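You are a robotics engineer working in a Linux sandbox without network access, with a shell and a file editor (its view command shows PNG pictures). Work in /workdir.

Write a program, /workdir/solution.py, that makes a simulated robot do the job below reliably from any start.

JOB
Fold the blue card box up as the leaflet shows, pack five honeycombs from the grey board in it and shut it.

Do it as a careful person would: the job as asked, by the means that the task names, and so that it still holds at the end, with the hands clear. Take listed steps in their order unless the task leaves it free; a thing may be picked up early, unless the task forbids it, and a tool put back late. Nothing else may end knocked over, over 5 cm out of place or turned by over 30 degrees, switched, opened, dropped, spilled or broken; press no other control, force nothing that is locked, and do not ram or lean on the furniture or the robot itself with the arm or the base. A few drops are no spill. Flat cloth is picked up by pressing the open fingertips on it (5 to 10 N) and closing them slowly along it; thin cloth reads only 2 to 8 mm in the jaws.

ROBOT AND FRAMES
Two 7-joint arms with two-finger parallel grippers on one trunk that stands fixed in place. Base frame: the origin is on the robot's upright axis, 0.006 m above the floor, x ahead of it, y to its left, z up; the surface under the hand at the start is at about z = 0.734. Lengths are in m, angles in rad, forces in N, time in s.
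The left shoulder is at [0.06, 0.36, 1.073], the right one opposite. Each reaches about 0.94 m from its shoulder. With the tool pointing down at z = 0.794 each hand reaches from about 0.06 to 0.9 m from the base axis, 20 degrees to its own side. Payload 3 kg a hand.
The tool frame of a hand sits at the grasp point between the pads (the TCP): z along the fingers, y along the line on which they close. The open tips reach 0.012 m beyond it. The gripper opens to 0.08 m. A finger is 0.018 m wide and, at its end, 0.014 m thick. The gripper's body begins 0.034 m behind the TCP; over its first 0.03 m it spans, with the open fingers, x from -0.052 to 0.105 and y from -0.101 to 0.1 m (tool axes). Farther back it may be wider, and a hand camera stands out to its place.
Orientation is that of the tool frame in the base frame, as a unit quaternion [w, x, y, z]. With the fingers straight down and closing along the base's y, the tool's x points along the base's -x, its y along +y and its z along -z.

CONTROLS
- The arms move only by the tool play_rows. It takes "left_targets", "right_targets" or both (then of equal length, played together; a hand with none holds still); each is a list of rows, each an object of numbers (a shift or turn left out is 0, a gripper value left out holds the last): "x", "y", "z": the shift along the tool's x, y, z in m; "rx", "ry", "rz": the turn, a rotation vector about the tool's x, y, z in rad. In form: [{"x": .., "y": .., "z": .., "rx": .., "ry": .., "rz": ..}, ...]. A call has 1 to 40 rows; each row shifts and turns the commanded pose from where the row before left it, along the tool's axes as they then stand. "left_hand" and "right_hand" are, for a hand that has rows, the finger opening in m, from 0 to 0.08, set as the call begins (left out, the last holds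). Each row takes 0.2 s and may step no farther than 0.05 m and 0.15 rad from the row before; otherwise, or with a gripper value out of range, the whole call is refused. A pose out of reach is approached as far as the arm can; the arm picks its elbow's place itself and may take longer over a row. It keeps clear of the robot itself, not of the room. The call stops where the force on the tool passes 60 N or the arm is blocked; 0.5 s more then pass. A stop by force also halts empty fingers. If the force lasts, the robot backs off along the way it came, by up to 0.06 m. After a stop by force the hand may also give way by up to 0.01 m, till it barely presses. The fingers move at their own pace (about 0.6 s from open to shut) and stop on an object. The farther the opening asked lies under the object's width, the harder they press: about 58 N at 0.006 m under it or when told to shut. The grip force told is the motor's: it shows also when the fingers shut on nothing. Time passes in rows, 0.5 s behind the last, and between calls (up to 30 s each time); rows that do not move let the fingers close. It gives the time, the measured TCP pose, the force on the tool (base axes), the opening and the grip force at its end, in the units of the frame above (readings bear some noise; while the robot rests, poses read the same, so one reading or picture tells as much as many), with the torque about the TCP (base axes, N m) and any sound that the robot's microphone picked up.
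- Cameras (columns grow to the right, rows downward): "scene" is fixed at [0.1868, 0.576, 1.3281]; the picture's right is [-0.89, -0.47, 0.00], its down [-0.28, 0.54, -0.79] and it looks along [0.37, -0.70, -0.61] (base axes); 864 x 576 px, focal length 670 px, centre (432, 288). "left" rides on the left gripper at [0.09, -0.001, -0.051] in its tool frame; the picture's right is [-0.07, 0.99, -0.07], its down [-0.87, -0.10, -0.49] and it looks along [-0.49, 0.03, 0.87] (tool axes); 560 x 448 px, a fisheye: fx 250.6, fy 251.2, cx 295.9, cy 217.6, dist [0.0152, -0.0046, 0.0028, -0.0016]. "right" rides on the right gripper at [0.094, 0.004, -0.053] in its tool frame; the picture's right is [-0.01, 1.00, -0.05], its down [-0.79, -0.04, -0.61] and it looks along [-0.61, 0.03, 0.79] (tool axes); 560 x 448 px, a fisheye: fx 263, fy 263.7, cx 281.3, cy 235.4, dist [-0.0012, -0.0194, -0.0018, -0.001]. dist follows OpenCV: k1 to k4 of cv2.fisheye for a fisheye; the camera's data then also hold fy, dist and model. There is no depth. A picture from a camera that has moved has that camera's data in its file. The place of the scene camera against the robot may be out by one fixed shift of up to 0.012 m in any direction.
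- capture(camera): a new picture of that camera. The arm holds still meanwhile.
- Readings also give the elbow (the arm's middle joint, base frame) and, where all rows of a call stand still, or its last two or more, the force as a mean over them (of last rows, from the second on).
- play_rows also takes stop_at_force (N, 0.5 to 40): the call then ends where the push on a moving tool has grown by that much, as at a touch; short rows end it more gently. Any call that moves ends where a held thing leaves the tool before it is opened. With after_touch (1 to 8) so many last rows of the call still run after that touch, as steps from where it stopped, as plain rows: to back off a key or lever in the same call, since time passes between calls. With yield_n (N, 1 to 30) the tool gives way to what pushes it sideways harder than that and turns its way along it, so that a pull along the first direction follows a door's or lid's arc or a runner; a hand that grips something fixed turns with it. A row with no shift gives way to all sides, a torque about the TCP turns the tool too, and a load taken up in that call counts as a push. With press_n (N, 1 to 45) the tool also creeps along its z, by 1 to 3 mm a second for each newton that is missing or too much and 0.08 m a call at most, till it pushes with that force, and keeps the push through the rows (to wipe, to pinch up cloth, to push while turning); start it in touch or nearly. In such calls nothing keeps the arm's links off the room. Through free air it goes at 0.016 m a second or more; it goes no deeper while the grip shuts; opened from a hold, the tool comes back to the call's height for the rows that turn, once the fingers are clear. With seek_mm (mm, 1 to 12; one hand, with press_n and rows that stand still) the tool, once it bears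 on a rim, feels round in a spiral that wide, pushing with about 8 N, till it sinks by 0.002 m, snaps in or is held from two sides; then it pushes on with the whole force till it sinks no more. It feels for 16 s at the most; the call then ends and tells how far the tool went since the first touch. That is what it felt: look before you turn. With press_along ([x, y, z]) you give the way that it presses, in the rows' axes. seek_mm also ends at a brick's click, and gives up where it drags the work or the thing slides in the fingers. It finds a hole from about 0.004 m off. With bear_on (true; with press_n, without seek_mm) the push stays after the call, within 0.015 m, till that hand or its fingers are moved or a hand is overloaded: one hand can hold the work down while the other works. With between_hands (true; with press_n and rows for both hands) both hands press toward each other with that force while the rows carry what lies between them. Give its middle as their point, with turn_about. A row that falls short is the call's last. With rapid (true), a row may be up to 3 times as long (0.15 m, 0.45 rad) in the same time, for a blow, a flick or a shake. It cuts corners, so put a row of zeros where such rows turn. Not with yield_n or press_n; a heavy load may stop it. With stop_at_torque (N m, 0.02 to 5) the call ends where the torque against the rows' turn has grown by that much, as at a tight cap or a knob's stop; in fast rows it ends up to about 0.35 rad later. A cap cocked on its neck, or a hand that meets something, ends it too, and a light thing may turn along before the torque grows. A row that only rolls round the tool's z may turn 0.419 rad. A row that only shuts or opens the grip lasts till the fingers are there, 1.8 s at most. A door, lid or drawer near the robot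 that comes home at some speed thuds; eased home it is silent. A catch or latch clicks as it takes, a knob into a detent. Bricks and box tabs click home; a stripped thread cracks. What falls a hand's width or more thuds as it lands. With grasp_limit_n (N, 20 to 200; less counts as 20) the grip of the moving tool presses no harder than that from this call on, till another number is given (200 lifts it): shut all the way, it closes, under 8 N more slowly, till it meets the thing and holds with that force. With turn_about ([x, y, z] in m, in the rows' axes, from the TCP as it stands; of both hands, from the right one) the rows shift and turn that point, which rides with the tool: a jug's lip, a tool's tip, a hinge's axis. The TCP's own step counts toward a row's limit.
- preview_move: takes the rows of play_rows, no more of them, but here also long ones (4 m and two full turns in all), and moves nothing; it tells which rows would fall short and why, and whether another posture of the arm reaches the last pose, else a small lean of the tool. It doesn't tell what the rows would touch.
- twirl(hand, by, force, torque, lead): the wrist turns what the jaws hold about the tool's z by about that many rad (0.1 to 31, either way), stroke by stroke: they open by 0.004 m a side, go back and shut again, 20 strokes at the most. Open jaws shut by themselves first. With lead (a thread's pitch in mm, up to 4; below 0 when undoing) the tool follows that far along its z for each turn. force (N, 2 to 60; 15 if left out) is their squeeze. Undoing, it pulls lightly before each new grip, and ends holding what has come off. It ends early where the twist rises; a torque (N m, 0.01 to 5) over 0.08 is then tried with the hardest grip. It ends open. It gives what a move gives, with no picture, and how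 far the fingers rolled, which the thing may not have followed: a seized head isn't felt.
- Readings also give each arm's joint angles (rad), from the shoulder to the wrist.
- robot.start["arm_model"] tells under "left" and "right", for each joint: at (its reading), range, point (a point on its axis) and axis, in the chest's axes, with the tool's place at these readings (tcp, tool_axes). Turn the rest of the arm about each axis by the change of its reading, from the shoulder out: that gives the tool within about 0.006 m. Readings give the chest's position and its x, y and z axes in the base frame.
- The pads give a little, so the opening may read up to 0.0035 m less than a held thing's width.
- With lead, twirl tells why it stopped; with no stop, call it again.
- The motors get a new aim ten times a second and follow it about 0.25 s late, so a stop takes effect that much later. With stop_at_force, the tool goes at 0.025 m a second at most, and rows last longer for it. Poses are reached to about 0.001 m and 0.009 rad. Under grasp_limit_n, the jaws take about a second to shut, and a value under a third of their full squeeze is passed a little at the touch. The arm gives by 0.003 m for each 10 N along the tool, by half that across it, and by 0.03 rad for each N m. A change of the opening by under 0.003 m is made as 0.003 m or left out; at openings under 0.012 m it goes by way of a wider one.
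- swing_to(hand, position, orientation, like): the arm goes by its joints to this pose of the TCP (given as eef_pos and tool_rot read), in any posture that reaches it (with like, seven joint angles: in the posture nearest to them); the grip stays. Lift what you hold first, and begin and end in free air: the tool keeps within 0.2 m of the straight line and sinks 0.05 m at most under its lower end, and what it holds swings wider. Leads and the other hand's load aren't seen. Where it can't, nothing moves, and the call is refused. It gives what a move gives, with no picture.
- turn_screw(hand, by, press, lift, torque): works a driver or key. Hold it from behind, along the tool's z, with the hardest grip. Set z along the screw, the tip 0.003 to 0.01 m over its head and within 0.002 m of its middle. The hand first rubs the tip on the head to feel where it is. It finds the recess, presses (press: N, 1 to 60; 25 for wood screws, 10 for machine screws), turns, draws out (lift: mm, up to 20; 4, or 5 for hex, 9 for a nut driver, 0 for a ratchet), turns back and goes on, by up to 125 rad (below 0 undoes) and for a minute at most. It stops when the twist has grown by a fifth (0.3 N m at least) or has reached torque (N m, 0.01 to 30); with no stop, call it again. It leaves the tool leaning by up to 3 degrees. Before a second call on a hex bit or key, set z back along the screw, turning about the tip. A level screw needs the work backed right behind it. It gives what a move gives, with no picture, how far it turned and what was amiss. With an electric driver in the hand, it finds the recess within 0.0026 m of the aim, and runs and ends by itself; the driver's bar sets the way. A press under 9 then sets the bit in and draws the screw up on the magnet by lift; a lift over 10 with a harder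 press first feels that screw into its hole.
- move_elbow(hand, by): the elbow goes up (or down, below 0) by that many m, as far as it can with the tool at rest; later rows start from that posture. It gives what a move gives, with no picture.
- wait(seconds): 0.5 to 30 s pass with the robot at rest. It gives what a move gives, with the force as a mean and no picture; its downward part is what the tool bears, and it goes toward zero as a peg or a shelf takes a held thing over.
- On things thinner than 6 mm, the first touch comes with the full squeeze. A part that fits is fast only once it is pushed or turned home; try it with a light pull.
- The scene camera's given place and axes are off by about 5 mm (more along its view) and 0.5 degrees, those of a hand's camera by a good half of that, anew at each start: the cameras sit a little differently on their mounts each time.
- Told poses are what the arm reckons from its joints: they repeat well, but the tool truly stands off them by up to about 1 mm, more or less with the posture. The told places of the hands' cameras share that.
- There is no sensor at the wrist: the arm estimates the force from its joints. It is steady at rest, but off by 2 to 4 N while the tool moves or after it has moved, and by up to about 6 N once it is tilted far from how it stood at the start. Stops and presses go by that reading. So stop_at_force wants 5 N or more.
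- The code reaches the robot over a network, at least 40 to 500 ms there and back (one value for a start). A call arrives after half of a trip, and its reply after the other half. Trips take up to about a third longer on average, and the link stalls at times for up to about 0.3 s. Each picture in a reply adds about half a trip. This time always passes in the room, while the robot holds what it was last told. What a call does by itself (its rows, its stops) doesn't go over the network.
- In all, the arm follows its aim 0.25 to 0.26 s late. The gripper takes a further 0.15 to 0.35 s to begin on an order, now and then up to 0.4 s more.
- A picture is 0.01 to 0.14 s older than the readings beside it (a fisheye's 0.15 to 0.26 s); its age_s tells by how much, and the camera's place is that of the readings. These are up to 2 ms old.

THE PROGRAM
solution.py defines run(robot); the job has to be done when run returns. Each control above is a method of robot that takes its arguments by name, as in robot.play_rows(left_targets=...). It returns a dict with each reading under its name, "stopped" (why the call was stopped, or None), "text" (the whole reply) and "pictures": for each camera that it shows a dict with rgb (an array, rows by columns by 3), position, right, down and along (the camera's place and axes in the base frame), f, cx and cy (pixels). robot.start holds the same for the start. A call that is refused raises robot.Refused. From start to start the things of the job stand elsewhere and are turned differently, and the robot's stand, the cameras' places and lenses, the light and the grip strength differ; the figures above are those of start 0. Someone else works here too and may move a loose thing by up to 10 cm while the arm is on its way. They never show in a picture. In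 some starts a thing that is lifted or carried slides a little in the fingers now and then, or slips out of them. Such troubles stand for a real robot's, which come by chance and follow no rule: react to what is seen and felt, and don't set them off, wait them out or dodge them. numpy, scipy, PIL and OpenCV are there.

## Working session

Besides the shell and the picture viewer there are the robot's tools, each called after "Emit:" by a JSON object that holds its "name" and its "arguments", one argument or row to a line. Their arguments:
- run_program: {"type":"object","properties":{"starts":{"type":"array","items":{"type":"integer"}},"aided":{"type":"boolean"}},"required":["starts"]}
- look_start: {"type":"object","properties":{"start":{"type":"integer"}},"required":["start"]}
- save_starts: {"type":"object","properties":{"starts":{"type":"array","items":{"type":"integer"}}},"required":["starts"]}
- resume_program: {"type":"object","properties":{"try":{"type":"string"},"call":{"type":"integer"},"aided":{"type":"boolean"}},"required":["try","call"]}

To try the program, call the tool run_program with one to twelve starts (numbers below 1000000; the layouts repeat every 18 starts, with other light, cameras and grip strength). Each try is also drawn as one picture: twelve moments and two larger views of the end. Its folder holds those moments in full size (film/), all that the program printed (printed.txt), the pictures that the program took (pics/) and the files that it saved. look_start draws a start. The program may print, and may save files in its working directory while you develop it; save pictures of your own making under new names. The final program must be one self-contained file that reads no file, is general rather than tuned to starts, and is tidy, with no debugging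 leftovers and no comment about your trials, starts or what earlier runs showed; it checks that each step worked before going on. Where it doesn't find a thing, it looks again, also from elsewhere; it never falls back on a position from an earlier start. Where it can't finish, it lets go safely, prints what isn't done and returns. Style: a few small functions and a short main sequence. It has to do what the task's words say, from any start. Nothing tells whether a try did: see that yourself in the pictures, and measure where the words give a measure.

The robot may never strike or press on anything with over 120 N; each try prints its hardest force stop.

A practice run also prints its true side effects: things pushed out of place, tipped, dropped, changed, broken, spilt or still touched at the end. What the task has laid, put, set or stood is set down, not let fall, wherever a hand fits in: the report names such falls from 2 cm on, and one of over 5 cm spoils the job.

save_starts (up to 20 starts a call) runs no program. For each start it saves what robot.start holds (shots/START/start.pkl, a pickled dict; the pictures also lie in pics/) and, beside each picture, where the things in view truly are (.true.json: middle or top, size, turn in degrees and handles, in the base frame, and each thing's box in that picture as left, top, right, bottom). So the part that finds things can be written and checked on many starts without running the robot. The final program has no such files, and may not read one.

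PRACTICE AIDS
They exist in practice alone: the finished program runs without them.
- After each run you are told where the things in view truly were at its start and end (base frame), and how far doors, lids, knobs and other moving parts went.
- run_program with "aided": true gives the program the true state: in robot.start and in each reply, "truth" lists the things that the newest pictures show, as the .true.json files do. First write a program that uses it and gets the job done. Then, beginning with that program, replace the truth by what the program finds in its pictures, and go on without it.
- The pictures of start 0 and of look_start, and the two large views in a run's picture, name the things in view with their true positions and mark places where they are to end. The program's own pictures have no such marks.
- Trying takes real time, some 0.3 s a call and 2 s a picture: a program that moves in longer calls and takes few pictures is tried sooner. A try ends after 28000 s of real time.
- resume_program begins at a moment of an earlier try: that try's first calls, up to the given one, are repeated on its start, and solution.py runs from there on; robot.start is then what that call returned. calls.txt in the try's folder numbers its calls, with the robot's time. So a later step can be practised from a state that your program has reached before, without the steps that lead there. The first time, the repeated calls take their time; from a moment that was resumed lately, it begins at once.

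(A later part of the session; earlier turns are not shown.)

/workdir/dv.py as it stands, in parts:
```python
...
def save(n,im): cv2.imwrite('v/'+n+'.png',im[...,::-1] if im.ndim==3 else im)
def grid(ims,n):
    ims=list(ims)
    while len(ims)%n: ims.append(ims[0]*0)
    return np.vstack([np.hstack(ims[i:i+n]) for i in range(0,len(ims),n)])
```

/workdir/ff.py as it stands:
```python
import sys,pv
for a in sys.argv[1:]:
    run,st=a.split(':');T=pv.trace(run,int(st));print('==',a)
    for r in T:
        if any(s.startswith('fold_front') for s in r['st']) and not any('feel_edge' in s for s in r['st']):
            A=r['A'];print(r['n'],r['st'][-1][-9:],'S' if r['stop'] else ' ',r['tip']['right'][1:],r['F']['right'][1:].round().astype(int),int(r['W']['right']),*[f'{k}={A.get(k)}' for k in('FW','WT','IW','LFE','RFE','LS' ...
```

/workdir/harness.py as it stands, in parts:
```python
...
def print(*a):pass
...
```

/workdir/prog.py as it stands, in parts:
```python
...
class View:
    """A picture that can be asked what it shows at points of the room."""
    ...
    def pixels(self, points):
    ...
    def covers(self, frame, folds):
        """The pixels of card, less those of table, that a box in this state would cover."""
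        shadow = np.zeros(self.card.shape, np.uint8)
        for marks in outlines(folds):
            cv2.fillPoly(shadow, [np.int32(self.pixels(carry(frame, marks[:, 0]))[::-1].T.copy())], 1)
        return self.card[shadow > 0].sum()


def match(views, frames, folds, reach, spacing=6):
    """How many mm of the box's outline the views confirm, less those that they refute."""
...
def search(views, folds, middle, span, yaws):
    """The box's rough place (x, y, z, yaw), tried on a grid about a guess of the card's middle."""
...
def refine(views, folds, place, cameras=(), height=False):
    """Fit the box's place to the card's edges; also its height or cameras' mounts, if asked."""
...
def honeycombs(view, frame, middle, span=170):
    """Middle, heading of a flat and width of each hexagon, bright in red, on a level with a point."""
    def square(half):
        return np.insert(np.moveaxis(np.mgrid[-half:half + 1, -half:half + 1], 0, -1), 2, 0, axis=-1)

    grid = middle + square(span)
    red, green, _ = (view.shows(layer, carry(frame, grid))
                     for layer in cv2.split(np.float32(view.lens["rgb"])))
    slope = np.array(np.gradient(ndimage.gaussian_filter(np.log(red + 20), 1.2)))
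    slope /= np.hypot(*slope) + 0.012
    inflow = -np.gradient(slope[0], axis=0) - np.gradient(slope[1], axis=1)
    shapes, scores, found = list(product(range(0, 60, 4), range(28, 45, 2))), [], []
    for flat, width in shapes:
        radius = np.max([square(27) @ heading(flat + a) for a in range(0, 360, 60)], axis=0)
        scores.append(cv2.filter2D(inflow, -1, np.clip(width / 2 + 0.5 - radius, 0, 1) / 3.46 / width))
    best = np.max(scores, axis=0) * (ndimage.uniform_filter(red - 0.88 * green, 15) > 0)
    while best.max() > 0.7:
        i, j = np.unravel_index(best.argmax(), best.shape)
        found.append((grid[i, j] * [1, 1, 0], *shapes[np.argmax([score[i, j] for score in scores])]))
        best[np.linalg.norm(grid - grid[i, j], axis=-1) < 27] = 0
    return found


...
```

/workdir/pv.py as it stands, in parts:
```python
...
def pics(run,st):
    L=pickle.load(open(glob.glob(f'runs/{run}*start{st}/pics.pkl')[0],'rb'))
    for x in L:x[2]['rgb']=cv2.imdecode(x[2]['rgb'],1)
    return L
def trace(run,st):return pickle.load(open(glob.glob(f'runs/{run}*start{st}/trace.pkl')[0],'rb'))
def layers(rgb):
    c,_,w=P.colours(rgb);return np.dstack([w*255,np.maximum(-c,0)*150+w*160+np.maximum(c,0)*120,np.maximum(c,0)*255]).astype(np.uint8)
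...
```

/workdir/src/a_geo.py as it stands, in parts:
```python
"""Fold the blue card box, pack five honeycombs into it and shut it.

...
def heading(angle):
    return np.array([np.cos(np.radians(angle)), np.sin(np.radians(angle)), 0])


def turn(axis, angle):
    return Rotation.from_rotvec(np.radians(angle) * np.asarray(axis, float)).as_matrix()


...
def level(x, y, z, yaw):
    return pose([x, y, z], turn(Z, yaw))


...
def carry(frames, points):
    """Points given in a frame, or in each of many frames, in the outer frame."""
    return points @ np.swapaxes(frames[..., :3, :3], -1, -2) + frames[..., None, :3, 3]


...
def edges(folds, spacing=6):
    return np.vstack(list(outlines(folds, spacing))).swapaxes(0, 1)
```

View /workdir/v/a.png

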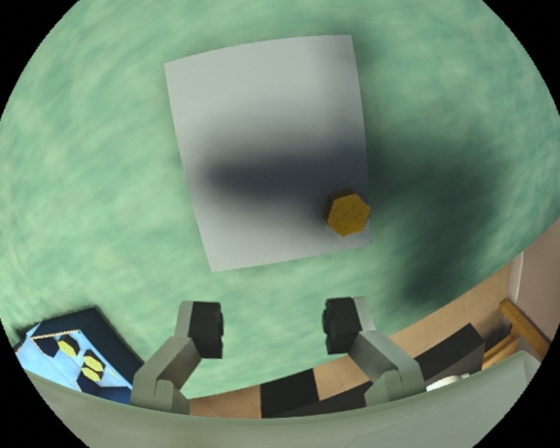

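```bash
cd /workdir && cat > t29.py <<'E'
import pv,numpy as np,pickle,prog as P,sys,inspect,glob
from dv import *
src=inspect.getsource(P.honeycombs)
D=[]
for d in sorted(glob.glob('runs/05[678]_*')):
    run,st=d[5:8],int(d.split('start')[1])
    try:L=pv.pics(run,st)
    except Exception as e:continue
    for x in L:
        n,name,p,place,folds,mounts,T,combs=x
        if name=='right' and folds.get('back',0)>20 and p['along'][2]<-0.85:
            v=P.View(name,p,mounts);F=P.level(*place);e=P.carry(np.linalg.inv(F),v.eye)[0]
            z=21 if max(abs(e[:2]))<30 else 36
            D.append((run,st,n,v,F,e*[1,1,0]+z*P.Z,[(P.carry(np.linalg.inv(F),np.array(c['centre'])*1000)[0],c['yaw']-place[3]) for c in combs],e[2]))
print(len(D))
for k in (0,0.5,1,2):
    ns=dict(P.__dict__);exec(src.replace('red, green, _','red, green, blue').replace('np.log(red + 20)',f'(np.log(red + 20)*(1+{k})-{k}*np.log(blue+20))').replace('> 0.7','> 0.45').replace('for score in scores])]))','for score in scores])],best.max()))'),ns)
    hit=[];false=[];err=[]
    for run,st,n,v,F,m,T,h in D:
        f=ns['honeycombs'](v,F,m)
        for t,yaw in T:
            if max(abs(t-m)[:2])<140 and abs(t[2]+11-m[2])<8:
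                c=min(f,key=lambda c:np.linalg.norm((c[0]-t)[:2])) if f else None
                if c and np.linalg.norm((c[0]-t)[:2])<12:hit.append((round(float(c[3]),2),st,n));err.append([*(c[0]-t)[:2],(c[1]-yaw)%60-30,c[2]])
                else:hit.append((0,st,n))
        false+=[(round(float(c[3]),2),st,n) for c in f if min([99]+[np.linalg.norm((c[0]-t)[:2]) for t,_ in T])>15]
    err=np.array(err);print(k,len(hit),sorted(hit)[:5],sorted(hit)[12:15],'false',sorted(false)[-3:],err.mean(0),err.std(0),np.abs(err[:,:2]).max(0))
E
python t29.py
```

```text
111
0 277 [(0, 8, 367), (0, 36, 312), (0, 37, 287), (0, 37, 305), (0, 37, 305)] [(0.55, 37, 405), (0.55, 37, 429), (0.55, 37, 437)] false [(0.89, 36, 377), (0.9, 8, 413), (1.09, 41, 360)] [-0.3  0.4  2.8 34.3] [ 1.4  0.9 29.   1.9] [4.2 5.2]
0.5 277 [(0, 8, 367), (0, 36, 312), (0, 37, 287), (0, 37, 305), (0.45, 37, 305)] [(0.88, 37, 285), (0.88, 37, 287), (0.88, 37, 321)] false [(0.96, 36, 344), (0.96, 41, 360), (0.97, 36, 377)] [-0.4  0.5  3.5 35.2] [ 1.2  0.9 28.8  1.8] [4.2 5.7]
1 277 [(0, 8, 367), (0, 36, 312), (0, 37, 287), (0, 37, 305), (0.51, 37, 305)] [(0.89, 36, 310), (0.89, 37, 323), (0.89, 41, 282)] false [(0.98, 41, 338), (1.0, 36, 344), (1.0, 36, 377)] [-0.3  0.5  3.1 35.5] [ 1.3  1.  28.9  1.8] [4.8 5.7]
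2 277 [(0, 8, 367), (0, 36, 312), (0, 37, 287), (0, 37, 305), (0.56, 37, 305)] [(0.9, 37, 341), (0.9, 37, 341), (0.9, 41, 286)] false [(1.03, 36, 377), (1.03, 36, 395), (1.05, 36, 344)] [-0.3  0.5  4.5 35.9] [ 1.3  1.1 28.7  2. ] [4.8 6.7]
```

```bash
cd /workdir && python - <<'E'
import re
s=open('t29.py').read().split('for k in')[0]
exec(s)
k=0.5
ns=dict(P.__dict__);exec(src.replace('red, green, _','red, green, blue').replace('np.log(red + 20)',f'(np.log(red + 20)*(1+{k})-{k}*np.log(blue+20))'),ns)
ims=[]
for run,st,n,v,F,m,T,h in D:
    if (st,n) in [(36,377),(41,360),(8,367),(36,312),(37,287),(37,305)]:
        im=v.lens['rgb'].copy()
        for c in ns['honeycombs'](v,F,m):cv2.circle(im,v.pixels(P.carry(F,c[0]+m*P.Z)[0]).astype(int)[::-1].tolist(),5,(255,0,0),2)
        for t,_ in T:cv2.circle(im,v.pixels(P.carry(F,t+11*P.Z)[0]).astype(int)[::-1].tolist(),2,(0,0,0),2)
        ims.append(pv.rs(im,420,336));print(st,n,h)
save('a',grid(ims,3))
E
```

```text
111
8 367 167.94992797698956
36 312 176.69998799757548
36 377 191.89998799757552
37 287 171.39994003686456
37 305 170.69994003686452
41 360 172.59996399275042
```

View /workdir/v/a.png

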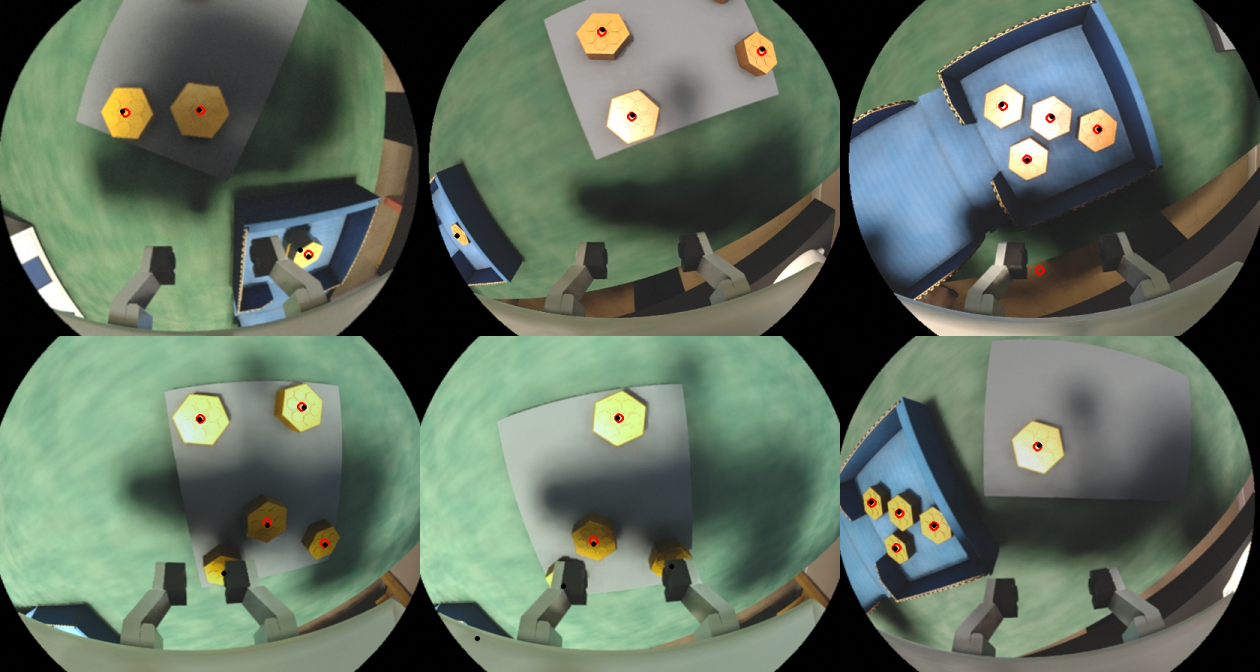

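```bash
cd /workdir && tail -22 runs/058_start45/dev.txt | cut -c1-200; tail -24 runs/058_start40/dev.txt | cut -c1-200; python pv.py 058 45 244 301
```

```text
3 right side call 65 t 163 err [-2.1 -1.6 -0.6] -0.6 RS=86 RBE=-12 RFE=-12 clr 50 hand hand 61
4 left side call 84 t 218 err [ 3.4 -0.1 -0.6] -1.2 LS=87 LBE=-13 LFE=-13 clr 52 hand hand 80
   secure 86 [-3.2 -0.4 -0.6] -0.4
  X fold 104 stopped in row 17 (left hand): the force on the tool changed ['fold_back_ears:640']
  ! 125 relax:389 {'stopped': 'stopped in row 2 (right hand): the force on the tool passed its limit at 60 N (the readings are from after the stop) (hand on the '}
  X fold 125 stopped in row 2 (right hand): the force on the tool passed  ['let_go:412', 'release:401', 'relax:389']
5 left back ear call 158 t 440 err [-1.7 -1.1 -0.6] -0.1 RBE=87 LS=85 LBE=89 clr 17 hand hand 116
6 left front ear call 180 t 501 err [-1.4 -1.2 -0.6] 0.3 RS=77 RFE=79 LS=79 LFE=77 clr 19 hand hand 170
  ! 207 latch:695 {'heard': 'click, click'}
7 front call 214 t 596 err [-1.9 -2.6 -0.6] -0.8 RS=89 RFE=90 FW=89 LS=90 LFE=90 WT=89 IW=90 clr 11 l7 hand 211
   drag 223 to [470. 170. 742. -20.] err [-0.3 -2.2 -0.6] 0.0
   gauge True 243 [47]
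8 flap call 243 t 659 err [-0.2 -1.2 -0.6] 0.2 FLAP=36 clr 45 palm bump 229
9 back call 265 t 717 err [ 1.5 -0.5 -0.6] 0.2 BW=8 FLAP=31 clr 38 hand l7 258
10 left wing call 284 t 768 err [-0.8 -0.6 10.4] -0.1 LW=93 clr 42 palm bump 270
11 right wing call 296 t 802 err [-0.1  0.3 10.4] 0.5 RW=93 clr 5 wrist l7 290
  ! 300 withdraw:421 {'left hand out of reach, approached as far as the arm can': 'row 3 (row 3: the arm would meet the other arm; short by 0.022 m and 0.0 rad)'}
  X secure 300 left hand out of reach, approached as far as the arm can ['secure:563', 'release:403', 'withdraw:421']
  X fold 300 left hand out of reach, approached as far as the arm can ['secure:563', 'release:403', 'withdraw:421']
  ! 301 withdraw:421 {'left hand out of reach, approached as far as the arm can': 'row 2 (row 2: the arm would meet the other arm; short by 0.027 m and 0.0 rad)'}
12 flap call 301 t 810 err [ -3.1 125.9  10.4] -4.5  clr 19 hand l7 300
FAILED Stuck('left hand out of reach, approached as far as the arm can') ['<lambda>:968', 'persist:902', 'let_go:412', 'release:403', 'withdraw:421', 'move:354']
   slide 33 to [540. 130. 735. -40.] err [-0.1 -1.4 -0.1] 0.0
2 calib call 59 t 132 err [-0.4 -0.2  0. ] 0.2  clr 102 l7 hand 39
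3 right side call 77 t 186 err [-2.7 -0.6  0. ] 0.4 RS=86 RBE=-12 RFE=-12 clr 50 hand palm 72
4 left side call 96 t 236 err [ 2.8 -0.   0. ] -1.5 LS=88 LBE=-18 LFE=-18 clr 49 hand hand 92
5 left back ear call 121 t 315 err [-1.8 -0.7  0. ] 0.5 LBE=88 RS=83 RBE=88 clr 18 hand hand 102
  X fold 144 stopped in row 35 (right hand): the force on the tool change ['fold_ears:628']
6 left front ear call 167 t 426 err [-1.  -0.6  0. ] 0.6 LS=76 LFE=78 RS=71 RFE=77 clr 18 hand hand 157
  ! 188 latch:692 {'stopped': 'stopped in row 2 (right hand): the held thing left the tool; the commanded pose is now the measured one'}
  ! 192 latch:695 {'heard': 'click, click'}
7 front call 199 t 507 err [-2.3 -2.9  0. ] -0.3 LS=90 LFE=90 FW=89 WT=85 RS=89 IW=94 RFE=90 clr 10 l7 hand 195
   drag 208 to [540.  80. 734. -10.] err [-1.2  0.8  0. ] 1.0
   gauge True 228 [11]
8 flap call 228 t 564 err [-1.2 -0.5  0. ] -0.3 FLAP=36 clr 36 hand l6 214
9 back call 250 t 616 err [0.1 0.7 0. ] 0.0 BW=8 FLAP=31 clr 37 hand l7 243
10 left wing call 269 t 663 err [-0.3  1.6 11. ] -0.1 LW=94 clr 43 hand l6 255
  X drag 277 the side wall isn't between the fingers ['drag:551']
  X secure 277 the side wall isn't between the fingers ['secure:564', 'drag:551']
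  X fold 277 the side wall isn't between the fingers ['secure:564', 'drag:551']
  ! 290 withdraw:421 {'left hand out of reach, approached as far as the arm can': 'row 3 (row 3: the arm would meet the other arm; short by 0.013 m and 0.0 rad)'}
  X secure 290 left hand out of reach, approached as far as the arm can ['secure:563', 'release:403', 'withdraw:421']
  X fold 290 left hand out of reach, approached as far as the arm can ['secure:563', 'release:403', 'withdraw:421']
  ! 291 withdraw:421 {'left hand out of reach, approached as far as the arm can': 'row 2 (row 2: the arm would meet the other arm; short by 0.026 m and 0.0 rad)'}
11 right wing call 291 t 705 err [-73.8  93.8  13. ] -9.5 BW=10 clr -4 hand l7 290
FAILED Stuck('left hand out of reach, approached as far as the arm can') ['<lambda>:968', 'persist:902', 'let_go:412', 'release:403', 'withdraw:421', 'move:354']
246 665 relax:389  r [  0.3 150.4   6.1] F[-1  4 14] w26 RBE=87 LBE=88 FLAP=36 LS=89 RS=90 e [-0.3 -2.4 -0.6] 0.1
247 668 withdraw:421  r [  68.  -156.5  184. ] F[-1  1 -2] w26 WT=89 FW=89 IW=90
248 670 hold:394  r [-38.2 -44.2  54.7] F[0 1 0] w20 
249 675 touch:365 S r [-37.6 -44.4   3.4] F[ 0 -1  0] w20 
250 677 press:383  r [-37.8 -44.2   2.9] F[ 1  3 30] w20 
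253 682 fold_back:723  l [ 51.  288.4  58.8] F[2 1 0] w28 
254 685 fold_back:724  l [ 50.1 289.2  13.7] F[1 0 1] w28 
255 687 fold_back:725  l [ 50.6 271.1  14.5] F[ 1  0 -2] w28 FLAP=42
256 689 fold_back:726  l [ 50.  267.4  13.4] F[ 0 -5 -1] w3 FLAP=65
257 698 fold_back:729  l [ 51.6 110.2 201.4] F[ 1  0 -6] w3 FLAP=11 LID=8 e [ 1.8 -1.4  2.4] 0.2
258 700 fold_back:729  l [ 51.7  91.2 204.4] F[-3  1 -5] w3 FLAP=7
259 701 wait:371  
260 708 fold_back:731  l [ 50.2 268.7  14.9] F[ -1 -10   0] w3 FLAP=65 LID=-1 e [ 1.5 -0.5 -0.6] 0.2
261 710 fold_back:732  l [ 50.3 268.4  15.9] F[ 0  0 -1] w28 FLAP=31
262 715 fold_back:733  l [  0.6 201.3 228.5] F[ 2 -1  0] w28 BW=8
263 717 withdraw:421  l [-63.6 211.7 188.8] F[ 1 -2  2] w28 
268 723 relax:389  r [-36.5 -42.5   3.4] F[0 3 5] w20  e [ 0.8 -2.7 -0.6] -0.3
269 725 withdraw:421  r [  67.7 -156.6  188. ] F[-2  2  0] w20 
270 729 hold:394  r [ -1.3 152.9  59.9] F[0 1 1] w26 
271 734 touch:365 S r [ -0.5 152.    7.3] F[2 4 4] w26  e [ 0.4 -1.7 10.4] -0.3
272 736 press:383  r [ -0.7 151.7   5.9] F[ 0 10 36] w25 
275 741 feel_edge:580  l [-138.3  235.4   45.3] F[ 0  1 -1] w0  e [-0.2  0.7 10.4] -0.1
276 743 feel_edge:581  l [-138.4  235.1    7.8] F[-1 -1  1] w0 
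277 745 touch:365 S l [-138.1  235.     0.1] F[-1 -1  0] w0 
278 747 feel_edge:585  l [-126.9  235.5    0.3] F[-14  -2   4] w0 
279 754 crease:608  l [-63.3 235.9  10.5] F[-1 -1  4] w0 LW=156
280 762 wait:371  
281 766 crease:610  l [-120.8  235.6   73.1] F[ 1 -2 -2] w0 LW=93
282 768 withdraw:421  l [-64.1 210.  190.3] F[ 0 -1  0] w0 
287 775 feel_edge:580  l [137.6 235.2  45.6] F[ 0 -1  2] w0 
288 777 feel_edge:581  l [137.6 235.6   8.9] F[ 1 -1  0] w0 
289 779 touch:365 S l [137.  235.9   0.4] F[ 1 -1  3] w0 
290 781 feel_edge:585  l [126.4 235.4   0.6] F[ 9 -1  0] w0 
291 788 crease:608  l [ 64.  235.2  11. ] F[ 1 -1  4] w0 RW=156
292 796 wait:371  
293 800 crease:610  l [120.2 235.   74.4] F[-1  0 -1] w0 RW=93
294 802 withdraw:421  l [-64.6 209.8 189.1] F[ 1 -1  0] w0 
299 807 relax:389  r [  8.6 279.5   6.1] F[ 1  3 14] w26  e [ -3.1 125.9  10.4] -4.5
300 809 withdraw:421  l [-37.7 302.  189.1] F[-1  0 -1] w0 
301 810 withdraw:421  l [-37.6 302.1 189.2] F[ 0  0 -1] w0 
```

```bash
cd /workdir && cat > looks.py <<'E'
import pv,numpy as np,pickle,prog as P,glob
def groups(pat):
    G=[]
    for d in sorted(glob.glob(f'runs/{pat}_*')):
        run,st=d[5:8],int(d.split('start')[1]);L=pv.pics(run,st)
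        for i,x in enumerate(L):
            if x[1]=='scene' and '' in x[6]:
                g=[x]
                for y in L[i+1:i+3]:
                    if y[0]==g[-1][0]+1 and y[1]!='scene':g.append(y)
                    else:break
                t=g[-1][6][''];pl=x[3];true=np.r_[np.array(t['centre'][:2])*1000,pl[2],pl[3]+(t['yaw']-pl[3]+180)%360-180]
                if x[4]:G.append(dict(st=st,n=x[0],g=g,place=pl,folds=x[4],true=true,T=g[-1][6]))
    return G
def views(g):return [P.View(x[1],x[2],dict(x[5])) for x in g['g']]
def err(p,t):return np.r_[P.turn(P.Z,-t[3])[:2]@(p-t)[:3],p[3]-t[3]]
def stage(f):return len(f)-('floor' in f),f.get('floor',0)>0,f.get('back',0)//30
E
cat > t30.py <<'E'
from looks import *
import collections
G=groups('058');D=collections.defaultdict(list);prev=None
for i,g in enumerate(G):
    nxt=G[i+1] if i+1<len(G) and G[i+1]['st']==g['st'] else None
    if nxt and nxt['n']-g['n']<=3 and nxt['folds']!=g['folds']:continue
    V=views(g);e=err(P.refine(V,g['folds'],g['true']),g['true'])
    mv=err(g['true'],prev['true']) if prev and prev['st']==g['st'] else np.zeros(3);prev=g
    D[(*stage(g['folds']),''.join(v.name[0] for v in V))].append(np.r_[e,mv])
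for k,v in sorted(D.items()):
    v=np.array(v);print(*map(str,k),len(v),'mean',v.mean(0)[:3],'max',abs(v).max(0)[:3],'moved',np.median(abs(v),0)[3:],abs(v).max(0)[3:])
E
python t30.py
```

```text
0 False 0 slr 20 mean [-0.4 -0.6 -0.1] max [2.6 1.8 0.5] moved [0. 0. 0.] [56.1 33.  27. ]
0 False 0 sr 6 mean [ 0.4 -0.3 -0.2] max [0.9 1.3 0.4] moved [0. 0. 0.] [0.8 0.7 0. ]
1 False 0 sl 6 mean [-0.6 -0.3 -0.2] max [1.4 1.3 0.6] moved [0.7 0.7 0. ] [1.4 1.4 1. ]
1 False 0 sr 6 mean [ 0.2 -0.5 -0.1] max [0.7 1.4 0.8] moved [2.2 1.4 1. ] [2.8 2.  1. ]
2 False 0 sl 7 mean [ 1.2 -0.1  0.4] max [3.4 0.9 0.6] moved [2.1 0.1 1. ] [4.2 0.8 2. ]
2 False 0 slr 2 mean [-0.4 -0.7  0.2] max [0.4 0.7 0.3] moved [ 4.6 13.1  4.5] [ 7. 14.  6.]
4 False 0 sl 9 mean [-0.3 -0.1 -0.3] max [1.7 0.8 1. ] moved [0.7 0.7 0. ] [1.4 0.8 1. ]
4 False 0 slr 2 mean [ 0.8  0.4 -0.1] max [1.1 0.5 0.2] moved [2.4 7.  1.5] [4. 9. 2.]
4 False 0 sr 6 mean [ 0.4 -0.2 -0.4] max [0.9 0.8 0.8] moved [0.  0.3 0. ] [0.8 1.4 0. ]
6 False 0 slr 3 mean [ 0.2 -0.7  0.1] max [0.6 1.1 0.5] moved [ 0.7 26.2  2. ] [ 0.9 27.   2. ]
6 False 0 sr 10 mean [ 0.3 -0.5 -0.3] max [0.8 1.2 0.7] moved [0.3 0.3 0. ] [0.8 0.8 0. ]
7 False 0 slr 1 mean [-0.6 -0.8 -0.1] max [0.6 0.8 0.1] moved [ 0.  11.3  1. ] [ 0.  11.3  1. ]
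7 False 0 sr 1 mean [ 0.9 -0.3  0.4] max [0.9 0.3 0.4] moved [0.7 0.7 0. ] [0.7 0.7 0. ]
9 False 0 sl 5 mean [-0.2 -0.4 -0.2] max [1.6 2.  0.6] moved [0. 0. 0.] [0.3 1.  0. ]
9 False 0 slr 8 mean [ 3.1 -2.1  0.3] max [19.6 12.8  1.3] moved [36.4 50.  31.5] [240.9 103.3  66. ]
9 False 0 sr 6 mean [-0.1  0.7 -0.3] max [1.1 2.5 0.3] moved [1.1 2.8 1. ] [1.7 3.5 1. ]
10 False 0 sl 10 mean [-0.5 -0.2 -0.2] max [1.6 2.4 1.2] moved [0.7 1.2 0. ] [1.6 2.3 1. ]
11 False 0 sl 5 mean [-0.3 -1.4  0.2] max [1.2 2.9 0.7] moved [0.6 0.8 0. ] [1.2 1.3 1. ]
11 True 0 sl 5 mean [-0.2 -1.6  0. ] max [1.9 2.7 0.7] moved [0.8 0.2 0. ] [1.  1.3 0. ]
12 False 0 slr 2 mean [-0.1 -0.5  0.9] max [1.3 4.7 2.2] moved [1.1 2.2 0. ] [1.4 3.3 0. ]
12 True 0 sl 6 mean [-1.1 -1.6 -0.3] max [2.3 3.  0.7] moved [0.6 0.6 0. ] [1.  2.1 1. ]
13 False 0 sl 7 mean [-0.1 -2.7 -0. ] max [1.3 5.3 1.3] moved [0.6 0.2 1. ] [1.  2.1 1. ]
13 False 0 slr 1 mean [ 0.8 -2.5 -0.4] max [0.8 2.5 0.4] moved [0. 0. 0.] [0. 0. 0.]
13 False 1 slr 33 mean [ 0.2 -0.1  0.1] max [1.8 4.3 1.1] moved [0. 0. 0.] [ 1.2 10.4  2. ]
13 True 0 sl 7 mean [-0.4 -2.6  0.2] max [7.6 5.4 1.7] moved [0. 0. 0.] [0.2 1.  1. ]
```

```bash
cd /workdir && nproc && cat > t31.py <<'E'
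from looks import *
import collections,time
from multiprocessing import Pool
from itertools import product
G=[g for g in groups('058') if not(g['st']==39 and g['n']>220) and not(g['st']==40 and g['n']>272) and not (g['st']==37 and g['n']>350)]
def job(i):
    g=G[i];nxt=G[i+1] if i+1<len(G) else None
    if nxt and 0<nxt['n']-g['n']<=3 and nxt['folds']!=g['folds']:return
    V=views(g);f=g['folds'];rng=np.random.default_rng(i);out=[]
    for k in range(3):
        place=g['true']+(np.r_[rng.uniform(20,100)*P.heading(rng.uniform(0,360)),rng.uniform(-15,15)] if k else 0)
        middle,yaw=place[:3]+65*P.heading(place[3]+90),place[3]
        rough=P.search(V,f,middle,120,yaw+np.arange(-20,21,5))
        c=[P.refine(V,f,p) for p in(place,rough)]
        m=P.match(V,np.array([P.level(*p) for p in c]),f,6);cv=[sum(v.covers(P.level(*p),f) for v in V) for p in c]
        out.append((g['st'],g['n'],*map(int,stage(f)),len(V),k,*[round(np.linalg.norm(err(p,g['true'])*[1,1,2])) for p in c],int(m[1]-m[0]),round(float(cv[1]/max(cv[0],1)),2),int(max(cv))))
    return out
with Pool(6) as p:R=[r for o in p.map(job,range(len(G))) if o for r in o]
pickle.dump(R,open('M.pkl','wb'))
print(len(R))
print('true here, wrong there');[print(r) for r in R if r[7]<9 and r[8]>=9]
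print('both wrong');[print(r) for r in R if r[7]>=9 and r[8]>=9]
print('lowest gains',sorted((r[10],r[7],r[9]) for r in R if r[7]>=9 and r[8]<9)[:10])
E
time OMP_NUM_THREADS=1 python t31.py
```

```text
2
459
true here, wrong there
(36, 255, 13, 1, 0, 2, 0, 6, 24, 192, 1.02, 13953)
(36, 269, 13, 0, 0, 2, 0, 0, 10, 36, 1.0, 29545)
(36, 282, 13, 0, 0, 2, 0, 4, 105, 984, 2.35, 9685)
(36, 418, 13, 0, 1, 3, 0, 1, 12, 330, -8295.11, -8295)
(37, 275, 13, 0, 0, 2, 0, 4, 139, 168, 0.6, 2698)
(40, 270, 12, 1, 0, 2, 0, 2, 94, 1104, 5.56, 6713)
(41, 256, 13, 1, 0, 2, 0, 1, 53, 120, 0.95, 5535)
(41, 276, 13, 0, 0, 2, 0, 5, 109, 222, 1.08, 8905)
(41, 397, 13, 0, 1, 3, 0, 2, 111, 558, -2986.4, -2986)
(45, 297, 13, 1, 0, 2, 0, 7, 127, 570, -1.76, 1538)
(45, 302, 13, 0, 0, 3, 0, 3, 58, 150, 1.05, 57796)
both wrong
(36, 245, 13, 1, 0, 2, 0, 9, 11, -12, 1.0, 18073)
(36, 245, 13, 1, 0, 2, 1, 77, 11, 2676, 39.21, 18059)
(36, 245, 13, 1, 0, 2, 2, 48, 10, 270, 1.1, 18064)
(36, 255, 13, 1, 0, 2, 1, 24, 23, 966, 1.31, 14014)
(36, 255, 13, 1, 0, 2, 2, 50, 96, 2010, 2896.05, 2896)
(36, 282, 13, 0, 0, 2, 1, 34, 99, 1926, 6.71, 9657)
(36, 282, 13, 0, 0, 2, 2, 55, 87, 1728, 9454.93, 9454)
(36, 286, 13, 0, 1, 3, 1, 52, 9, 3366, 5.95, 21465)
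(36, 286, 13, 0, 1, 3, 2, 33, 9, 3066, 1.53, 21831)
(36, 418, 13, 0, 1, 3, 1, 96, 12, 1128, -8290.83, -8290)
(36, 418, 13, 0, 1, 3, 2, 87, 59, 1368, -1525.7, -1525)
(37, 275, 13, 0, 0, 2, 2, 90, 9, 1878, 1523.35, 1523)
(40, 270, 12, 1, 0, 2, 1, 57, 94, 2046, 6045.69, 6045)
(40, 270, 12, 1, 0, 2, 2, 93, 71, 2100, 5598.28, 5598)
(41, 246, 13, 1, 0, 2, 1, 42, 37, 744, 3.0, 8880)
(41, 256, 13, 1, 0, 2, 1, 85, 38, 2556, 5493.38, 5493)
(41, 256, 13, 1, 0, 2, 2, 44, 83, 978, 3702.42, 3702)
(41, 276, 13, 0, 0, 2, 1, 52, 85, 204, 1.02, 9756)
(41, 276, 13, 0, 0, 2, 2, 40, 109, 786, 1.24, 8897)
(41, 334, 13, 0, 1, 3, 2, 102, 9, 3834, 19922.02, 19922)
(41, 352, 13, 0, 1, 3, 1, 76, 19, 2226, 12.35, 17428)
(41, 370, 13, 0, 1, 3, 1, 27, 14, 1926, 1.31, 17291)
(41, 397, 13, 0, 1, 3, 1, 53, 79, 474, -1.9, 751)
(45, 266, 11, 0, 0, 2, 2, 70, 253, 2178, -67154.73, -47870)
(45, 297, 13, 1, 0, 2, 1, 47, 106, 948, -2158.45, -2158)
(45, 297, 13, 1, 0, 2, 2, 72, 164, 2046, -10171.83, -10171)
(45, 302, 13, 0, 0, 3, 1, 41, 294, 1374, -0.36, 53544)
(45, 302, 13, 0, 0, 3, 2, 44, 89, 1044, 1.11, 52925)
lowest gains [(-24032.17, 60, 732), (-24014.97, 75, 1380), (-23376.35, 33, 1656), (-23366.26, 77, 822), (-22800.08, 77, 2034), (-22305.46, 90, 2034), (-22288.94, 66, 2466), (-9675.41, 46, 1092), (-9571.65, 30, 954), (-9390.31, 95, 1128)]
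real	6m21.170s
user	11m35.725s
sys	0m44.993s
```

```bash
cd /workdir && python - <<'E'
import pv,numpy as np
for r in pv.trace('058',36):
    if 343<=r['n']<=358:print(r['n'],round(r['t']),r['st'][-1],r['tip']['right'],round(r['W']['right']),[(c[0].round().astype(int).tolist(),round(c[2])) for c in r['combs'] if abs(c[0][:2]).max()>70])
for x in pv.pics('058',36):
    if 340<=x[0]<=366 and x[1]=='right':
        import prog as P
        print(x[0],[P.carry(np.linalg.inv(P.level(*x[3])),np.array(c['centre'])*1000)[0].round().astype(int).tolist() for c in x[7]])
E
```

```text
343 912 peer:744 [-67.6  24.1 105.1] 44 [([130, -441, 27], 0), ([48, -443, 27], 0)]
345 917 peer:744 [  16.5 -333.4  150.9] 44 [([130, -441, 27], 0), ([48, -443, 27], 0)]
347 920 peer:744 [   1.7 -386.2   90.1] 44 [([130, -441, 27], 0), ([48, -443, 27], 0)]
349 926 move_comb:770 [  47.  -440.7   59.6] 50 [([130, -441, 27], 0), ([95, -404, 27], 0)]
350 930 touch:365 [  47.1 -440.4   19. ] 50 [([130, -441, 27], 0), ([95, -404, 27], 0)]
351 931 move_comb:775 [  47.  -442.6   24. ] 50 [([130, -441, 27], 0), ([95, -404, 27], 0)]
352 935 move_comb:776 [  46.9 -442.5   23.9] 0 [([130, -441, 27], 0), ([95, -404, 27], 0)]
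353 941 move_comb:778 [-29.  -35.6  61.4] 0 [([130, -441, 27], 0), ([95, -404, 27], 0)]
354 943 withdraw:421 [  28.9 -169.   190.1] 0 [([130, -441, 27], 0), ([95, -404, 27], 0)]
358 950 peer:744 [-68.8  23.3 105.2] 0 [([127, -442, 27], 0), ([92, -404, 27], 0)]
342 [[-1, 1, 12], [-28, 38, 12], [29, 38, 12], [132, -440, 27], [50, -443, 27]]
344 [[-1, 1, 12], [-28, 38, 12], [29, 38, 12], [130, -441, 27], [48, -443, 27]]
346 [[-1, 1, 12], [-28, 38, 12], [29, 38, 12], [130, -441, 27], [48, -443, 27]]
348 [[-1, 1, 12], [-28, 38, 12], [29, 38, 12], [130, -441, 27], [48, -443, 27]]
357 [[-1, 1, 12], [-28, 38, 12], [29, 38, 12], [130, -441, 27], [95, -404, 27]]
359 [[-1, 1, 12], [-27, 38, 12], [30, 38, 12], [127, -442, 27], [92, -404, 27]]
361 [[-1, 1, 12], [-27, 38, 12], [30, 38, 12], [127, -442, 27], [92, -404, 27]]
363 [[-1, 1, 12], [-27, 38, 12], [30, 38, 12], [127, -442, 27], [92, -404, 27]]
```

```bash
cd /workdir && cat > t32.py <<'E'
from looks import *
from dv import *
import sys
want=eval(sys.argv[2]);ims=[]
for g in groups(sys.argv[1]):
    if (g['st'],g['n']) in want:
        for v in views(g)[:2]:
            im=v.lens['rgb'].copy();la=pv.layers(im)
            for r,c in v.pixels(P.carry(P.level(*g['true']),P.edges(g['folds'])[0])).T:
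                if abs(r)<3000 and abs(c)<3000:cv2.circle(im,(int(c),int(r)),2,(255,0,0),-1)
            ims+=[pv.rs(im,300,220),pv.rs(la,300,220)]
save('a',grid(ims,4))
E
python t32.py 058 "[(45,297),(40,270),(36,418),(36,282)]"
```

```text
(no output)
```

View /workdir/v/a.png

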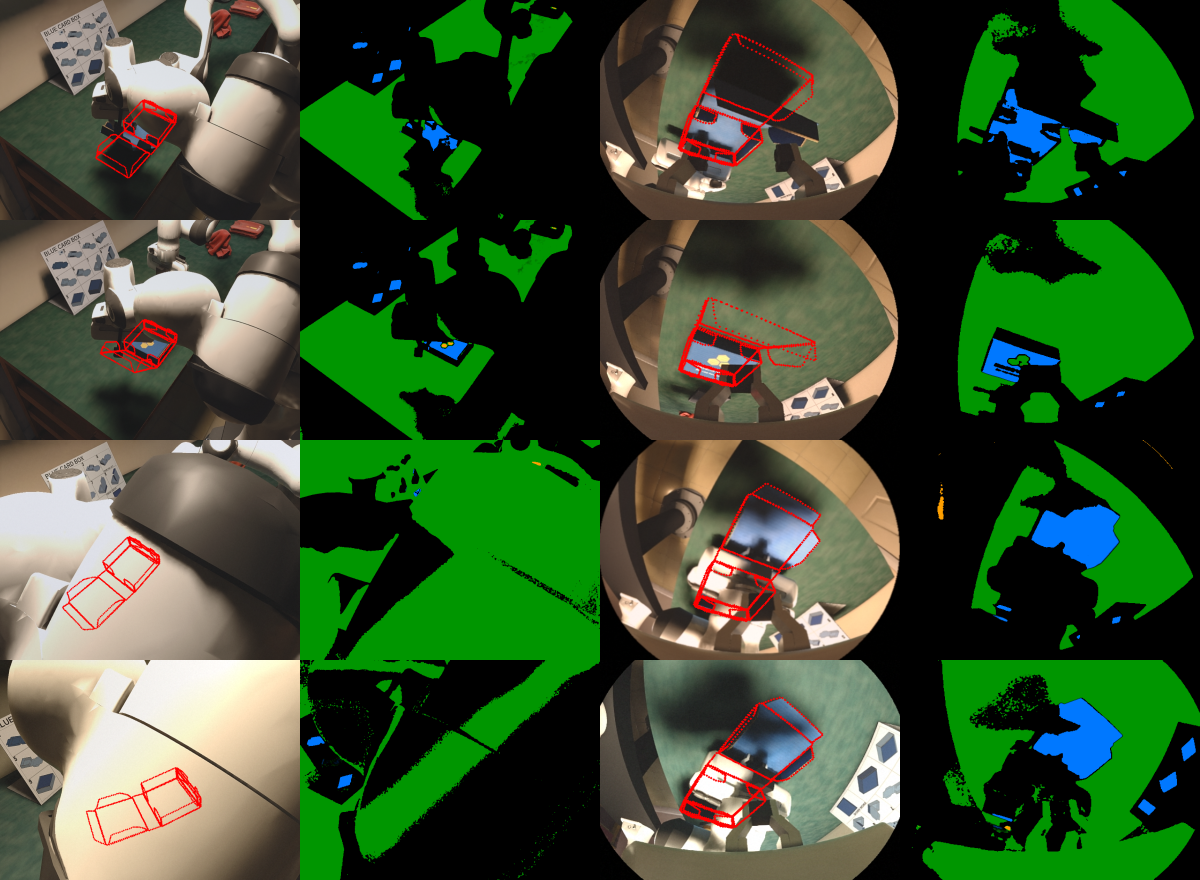

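```bash
cd /workdir && python - <<'E'
import pv,numpy as np,cv2
np.set_printoptions(precision=2)
for st in (36,37,39,40,41,45):
    L=pv.pics('058',st)
    for cam in 'scene','left','right':
        R=[]
        for x in L:
            if x[1]!=cam:continue
            smooth = cv2.GaussianBlur(np.float32(x[2]['rgb']), (0, 0), 1)[::3,::3] + 3
            chroma = np.log(smooth[..., ::2] / smooth[..., 1:2]);lit = chroma[smooth[..., 1] > 35]
            green, blue = -lit.sum(1), lit[:, 1] - lit[:, 0]
            R.append(np.r_[np.median(lit[green >= np.percentile(green, 80)], axis=0),np.median(lit[blue >= np.percentile(blue, 98)], axis=0)])
        R=np.array(R);print(st,cam[0],len(R),'first',R[0],'10%',np.percentile(R,10,axis=0),'90%',np.percentile(R,90,axis=0),'max',R.max(0)[:2],'n bad',(R[:,0]>R[0,0]*.6).sum())
E
```

```text
36 s 45 first [-0.23 -0.28 -0.24  0.21] 10% [-0.23 -0.28 -0.24  0.12] 90% [-0.22 -0.27 -0.19  0.21] max [-0.22 -0.27] n bad 0
36 l 40 first [-0.1  -0.33 -0.12  0.14] 10% [-0.12 -0.34 -0.15  0.14] 90% [-0.1  -0.33 -0.07  0.24] max [-0.1  -0.32] n bad 0
36 r 46 first [-0.28 -0.28 -0.28  0.21] 10% [-0.28 -0.3  -0.29  0.2 ] 90% [-0.24 -0.29 -0.23  0.39] max [-0.24 -0.28] n bad 0
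37 s 51 first [-0.18 -0.26 -0.27  0.1 ] 10% [-0.18 -0.26 -0.23  0.01] 90% [-0.18 -0.26 -0.06  0.09] max [-0.18 -0.26] n bad 0
37 l 46 first [-0.18 -0.19 -0.27  0.12] 10% [-0.19 -0.19 -0.34  0.16] 90% [-0.19 -0.19 -0.27  0.36] max [-0.18 -0.19] n bad 0
37 r 68 first [-0.31 -0.22 -0.37  0.09] 10% [-0.31 -0.23 -0.49  0.11] 90% [-0.26 -0.21 -0.33  0.37] max [-0.26 -0.21] n bad 0
39 s 34 first [-0.2  -0.23 -0.35  0.24] 10% [-0.21 -0.23 -0.36  0.22] 90% [-0.2  -0.23 -0.29  0.24] max [-0.2  -0.23] n bad 0
39 l 28 first [-0.08 -0.18 -0.28  0.3 ] 10% [-0.08 -0.19 -0.3   0.28] 90% [-0.07 -0.18 -0.26  0.33] max [-0.07 -0.18] n bad 0
39 r 31 first [-0.17 -0.2  -0.34  0.24] 10% [-0.15 -0.22 -0.53  0.24] 90% [-0.15 -0.22 -0.36  0.32] max [-0.14 -0.2 ] n bad 0
40 s 36 first [-0.16 -0.21 -0.18  0.24] 10% [-0.16 -0.21 -0.17  0.03] 90% [ 0.03 -0.12 -0.01  0.23] max [ 0.04 -0.09] n bad 13
40 l 30 first [-0.08 -0.29 -0.12  0.13] 10% [-0.1  -0.3  -0.15  0.18] 90% [-0.07 -0.29 -0.12  0.24] max [-0.07 -0.28] n bad 0
40 r 24 first [-0.22 -0.26 -0.23  0.15] 10% [-0.2  -0.28 -0.29  0.24] 90% [-0.18 -0.26 -0.21  0.34] max [-0.1  -0.06] n bad 1
41 s 43 first [-0.22 -0.27 -0.41  0.15] 10% [-0.23 -0.27 -0.41  0.06] 90% [-0.21 -0.27 -0.15  0.15] max [-0.21 -0.27] n bad 0
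41 l 38 first [-0.17 -0.17 -0.38  0.25] 10% [-0.17 -0.18 -0.42  0.25] 90% [-0.17 -0.17 -0.34  0.37] max [-0.17 -0.17] n bad 0
41 r 42 first [-0.21 -0.21 -0.36  0.16] 10% [-0.2  -0.22 -0.45  0.17] 90% [-0.17 -0.21 -0.36  0.29] max [-0.16 -0.21] n bad 0
45 s 37 first [-0.16 -0.17 -0.27  0.24] 10% [-0.16 -0.23 -0.26 -0.01] 90% [ 0.11 -0.18  0.01  0.23] max [ 0.11 -0.17] n bad 22
45 l 32 first [-0.21 -0.17 -0.35  0.24] 10% [-0.22 -0.19 -0.37  0.23] 90% [-0.21 -0.18 -0.33  0.28] max [-0.21 -0.17] n bad 0
45 r 22 first [-0.21 -0.1  -0.29  0.25] 10% [-0.19 -0.12 -0.37  0.2 ] 90% [-0.19 -0.12 -0.29  0.41] max [-0.11  0.03] n bad 1
```

```bash
cd /workdir && python ff.py 058:39 | head -40; for s in 36 37 40 41 45; do python ff.py 058:$s | sed -n '1p;3p;7,8p'; done
```

```text
== 058:39
211 front:673   [-199.7    0.1] [-8  2] 31 FW=1 WT=1 IW=1 LFE=74 RFE=None LS=81 RS=79
212 front:674   [-87.7  71.8] [-3 -1] 32 FW=93 WT=12 IW=10 LFE=106 RFE=106 LS=79 RS=None
213 front:674   [-65.9  57.6] [-3 -1] 32 FW=95 WT=47 IW=12 LFE=116 RFE=120 LS=77 RS=None
214 tride:664   [-63.  53.] [-1  0] 33 FW=94 WT=51 IW=10 LFE=110 RFE=112 LS=77 RS=None
215 tride:664   [-64.   52.7] [2 3] 26 FW=93 WT=52 IW=10 LFE=108 RFE=108 LS=78 RS=None
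216 tride:664   [-66.8  52.2] [3 4] 21 FW=93 WT=53 IW=8 LFE=107 RFE=107 LS=78 RS=None
217 tride:664   [-69.   51.7] [3 7] 14 FW=92 WT=56 IW=7 LFE=104 RFE=104 LS=79 RS=None
218 press:383   [-72.4  28.2] [22 31] 19 FW=88 WT=98 IW=56 LFE=90 RFE=90 LS=91 RS=None
219 relax:389   [-73.1  28.4] [14  4] 18 FW=88 WT=98 IW=56 LFE=90 RFE=90 LS=91 RS=None
240 front:673   [-198.1    0.1] [-1  2] 33 FW=52 WT=57 IW=30 LFE=84 RFE=84 LS=86 RS=None
241 front:674   [-87.9  71.8] [ 1 -3] 33 FW=52 WT=57 IW=30 LFE=84 RFE=84 LS=86 RS=None
242 front:674   [-67.1  58.3] [ 1 -1] 33 FW=53 WT=72 IW=33 LFE=84 RFE=84 LS=86 RS=None
243 tride:664   [-65.5  58.3] [-4 13] 33 FW=55 WT=86 IW=26 LFE=86 RFE=87 LS=88 RS=None
244 tride:664   [-68.5  56. ] [-4 12] 26 FW=55 WT=89 IW=26 LFE=88 RFE=88 LS=90 RS=None
245 tride:664   [-71.3  54.4] [-3 11] 19 FW=55 WT=90 IW=26 LFE=88 RFE=88 LS=90 RS=None
246 tride:664   [-73.8  53. ] [-3 10] 13 FW=55 WT=90 IW=25 LFE=88 RFE=88 LS=90 RS=None
247 press:383   [-81.   46.2] [-13  41] 12 FW=43 WT=125 IW=-12 LFE=88 RFE=88 LS=91 RS=None
248 relax:389   [-78.5  47.3] [-15  14] 14 FW=44 WT=121 IW=-7 LFE=101 RFE=101 LS=90 RS=None
249 tride:664   [-72.8  49.4] [-17  18] 14 FW=49 WT=119 IW=-7 LFE=124 RFE=124 LS=90 RS=None
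250 tride:664   [-68.6  51.6] [-16  19] 23 FW=49 WT=119 IW=-6 LFE=120 RFE=119 LS=89 RS=None
251 tride:664   [-64.2  53.8] [-15  17] 33 FW=49 WT=119 IW=-6 LFE=118 RFE=118 LS=89 RS=None
252 front:682 S [-64.8  51.3] [-2  5] 33 FW=47 WT=104 IW=9 LFE=86 RFE=87 LS=89 RS=None
267 front:668   [-99.8  71.1] [ 1 -3] 59 FW=46 WT=70 IW=6 LFE=83 RFE=83 LS=86 RS=None
268 front:669   [-54.8  42.3] [-5  0] 61 FW=81 WT=65 IW=6 LFE=89 RFE=90 LS=82 RS=81
269 tride:664   [-60.   39.9] [-9 -7] 57 FW=71 WT=72 IW=11 LFE=86 RFE=86 LS=82 RS=82
270 tride:664   [-64.4  40.7] [-9 -5] 52 FW=63 WT=73 IW=17 LFE=84 RFE=84 LS=82 RS=None
271 tride:664   [-66.6  42. ] [-3 -6] 51 FW=60 WT=73 IW=20 LFE=83 RFE=83 LS=82 RS=None
272 front:682 S [-64.9   7.9] [-3 -1] 34 FW=79 WT=72 IW=40 LFE=89 RFE=88 LS=88 RS=87
273 front:682   [-64.4   7.6] [-6  6] 34 FW=80 WT=72 IW=38 LFE=89 RFE=88 LS=88 RS=87
274 latch:692   [-66.8   7. ] [-11   5] 30 FW=77 WT=61 IW=56 LFE=88 RFE=88 LS=87 RS=87
275 latch:692   [-70.1   6.5] [-5  2] 27 FW=74 WT=44 IW=76 LFE=88 RFE=88 LS=88 RS=88
276 latch:692   [-73.9   6.1] [-1 -4] 25 FW=74 WT=33 IW=90 LFE=88 RFE=88 LS=89 RS=89
277 latch:695   [-85.2  10.9] [ 13 -12] 25 FW=68 WT=33 IW=89 LFE=88 RFE=88 LS=89 RS=89
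278 latch:695   [-86.1   8.5] [4 5] 24 FW=68 WT=33 IW=90 LFE=88 RFE=88 LS=90 RS=90
279 latch:695   [-77.5   7.5] [-16   3] 24 FW=70 WT=33 IW=90 LFE=89 RFE=90 LS=90 RS=90
280 latch:695   [-86.8  11.3] [ 14 -13] 25 FW=66 WT=34 IW=89 LFE=88 RFE=88 LS=90 RS=90
281 latch:695   [-86.9   9.4] [-1 11] 24 FW=66 WT=30 IW=93 LFE=88 RFE=88 LS=90 RS=90
282 latch:695   [-77.1   7.1] [-17   3] 24 FW=71 WT=33 IW=90 LFE=88 RFE=88 LS=89 RS=89
283 latch:695   [-88.1  11.9] [ 15 -13] 25 FW=66 WT=33 IW=90 LFE=88 RFE=88 LS=90 RS=90
== 058:36
139 front:674   [-86.4  72.3] [-2  0] 32 FW=94 WT=13 IW=10 LFE=109 RFE=107 LS=79 RS=77
143 tride:664   [-66.8  52.4] [ 3 10] 21 FW=92 WT=56 IW=9 LFE=107 RFE=107 LS=79 RS=79
144 tride:664   [-69.3  52.1] [ 3 13] 15 FW=91 WT=57 IW=7 LFE=103 RFE=104 LS=80 RS=80
== 058:37
139 front:674   [-86.8  71.3] [-3 -1] 32 FW=94 WT=13 IW=10 LFE=109 RFE=106 LS=79 RS=None
143 tride:664   [-66.9  51.9] [2 9] 21 FW=92 WT=56 IW=9 LFE=106 RFE=106 LS=79 RS=None
144 tride:664   [-69.4  51.2] [2 9] 16 FW=91 WT=59 IW=7 LFE=104 RFE=104 LS=81 RS=None
== 058:40
175 front:674   [-87.2  72.2] [-6 -1] 32 FW=95 WT=11 IW=9 LFE=110 RFE=104 LS=76 RS=None
179 tride:664   [-68.   52.6] [-2  7] 21 FW=90 WT=57 IW=10 LFE=109 RFE=111 LS=76 RS=None
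180 tride:664   [-70.5  51.9] [-3 10] 14 FW=90 WT=59 IW=6 LFE=105 RFE=107 LS=78 RS=None
== 058:41
140 front:674   [-86.7  72.3] [-5 -1] 32 FW=94 WT=12 IW=10 LFE=107 RFE=106 LS=78 RS=None
144 tride:664   [-66.6  52.5] [ 1 10] 21 FW=92 WT=56 IW=9 LFE=105 RFE=105 LS=79 RS=None
145 tride:664   [-68.7  52.9] [ 1 12] 15 FW=90 WT=57 IW=8 LFE=101 RFE=101 LS=80 RS=None
== 058:45
188 front:674   [-87.1  71.4] [-2  0] 32 FW=94 WT=12 IW=10 LFE=109 RFE=108 LS=77 RS=None
192 tride:664   [-67.3  51.8] [4 7] 21 FW=94 WT=52 IW=9 LFE=110 RFE=111 LS=77 RS=None
193 tride:664   [-69.4  51.1] [ 3 10] 14 FW=92 WT=57 IW=7 LFE=108 RFE=109 LS=78 RS=None
```

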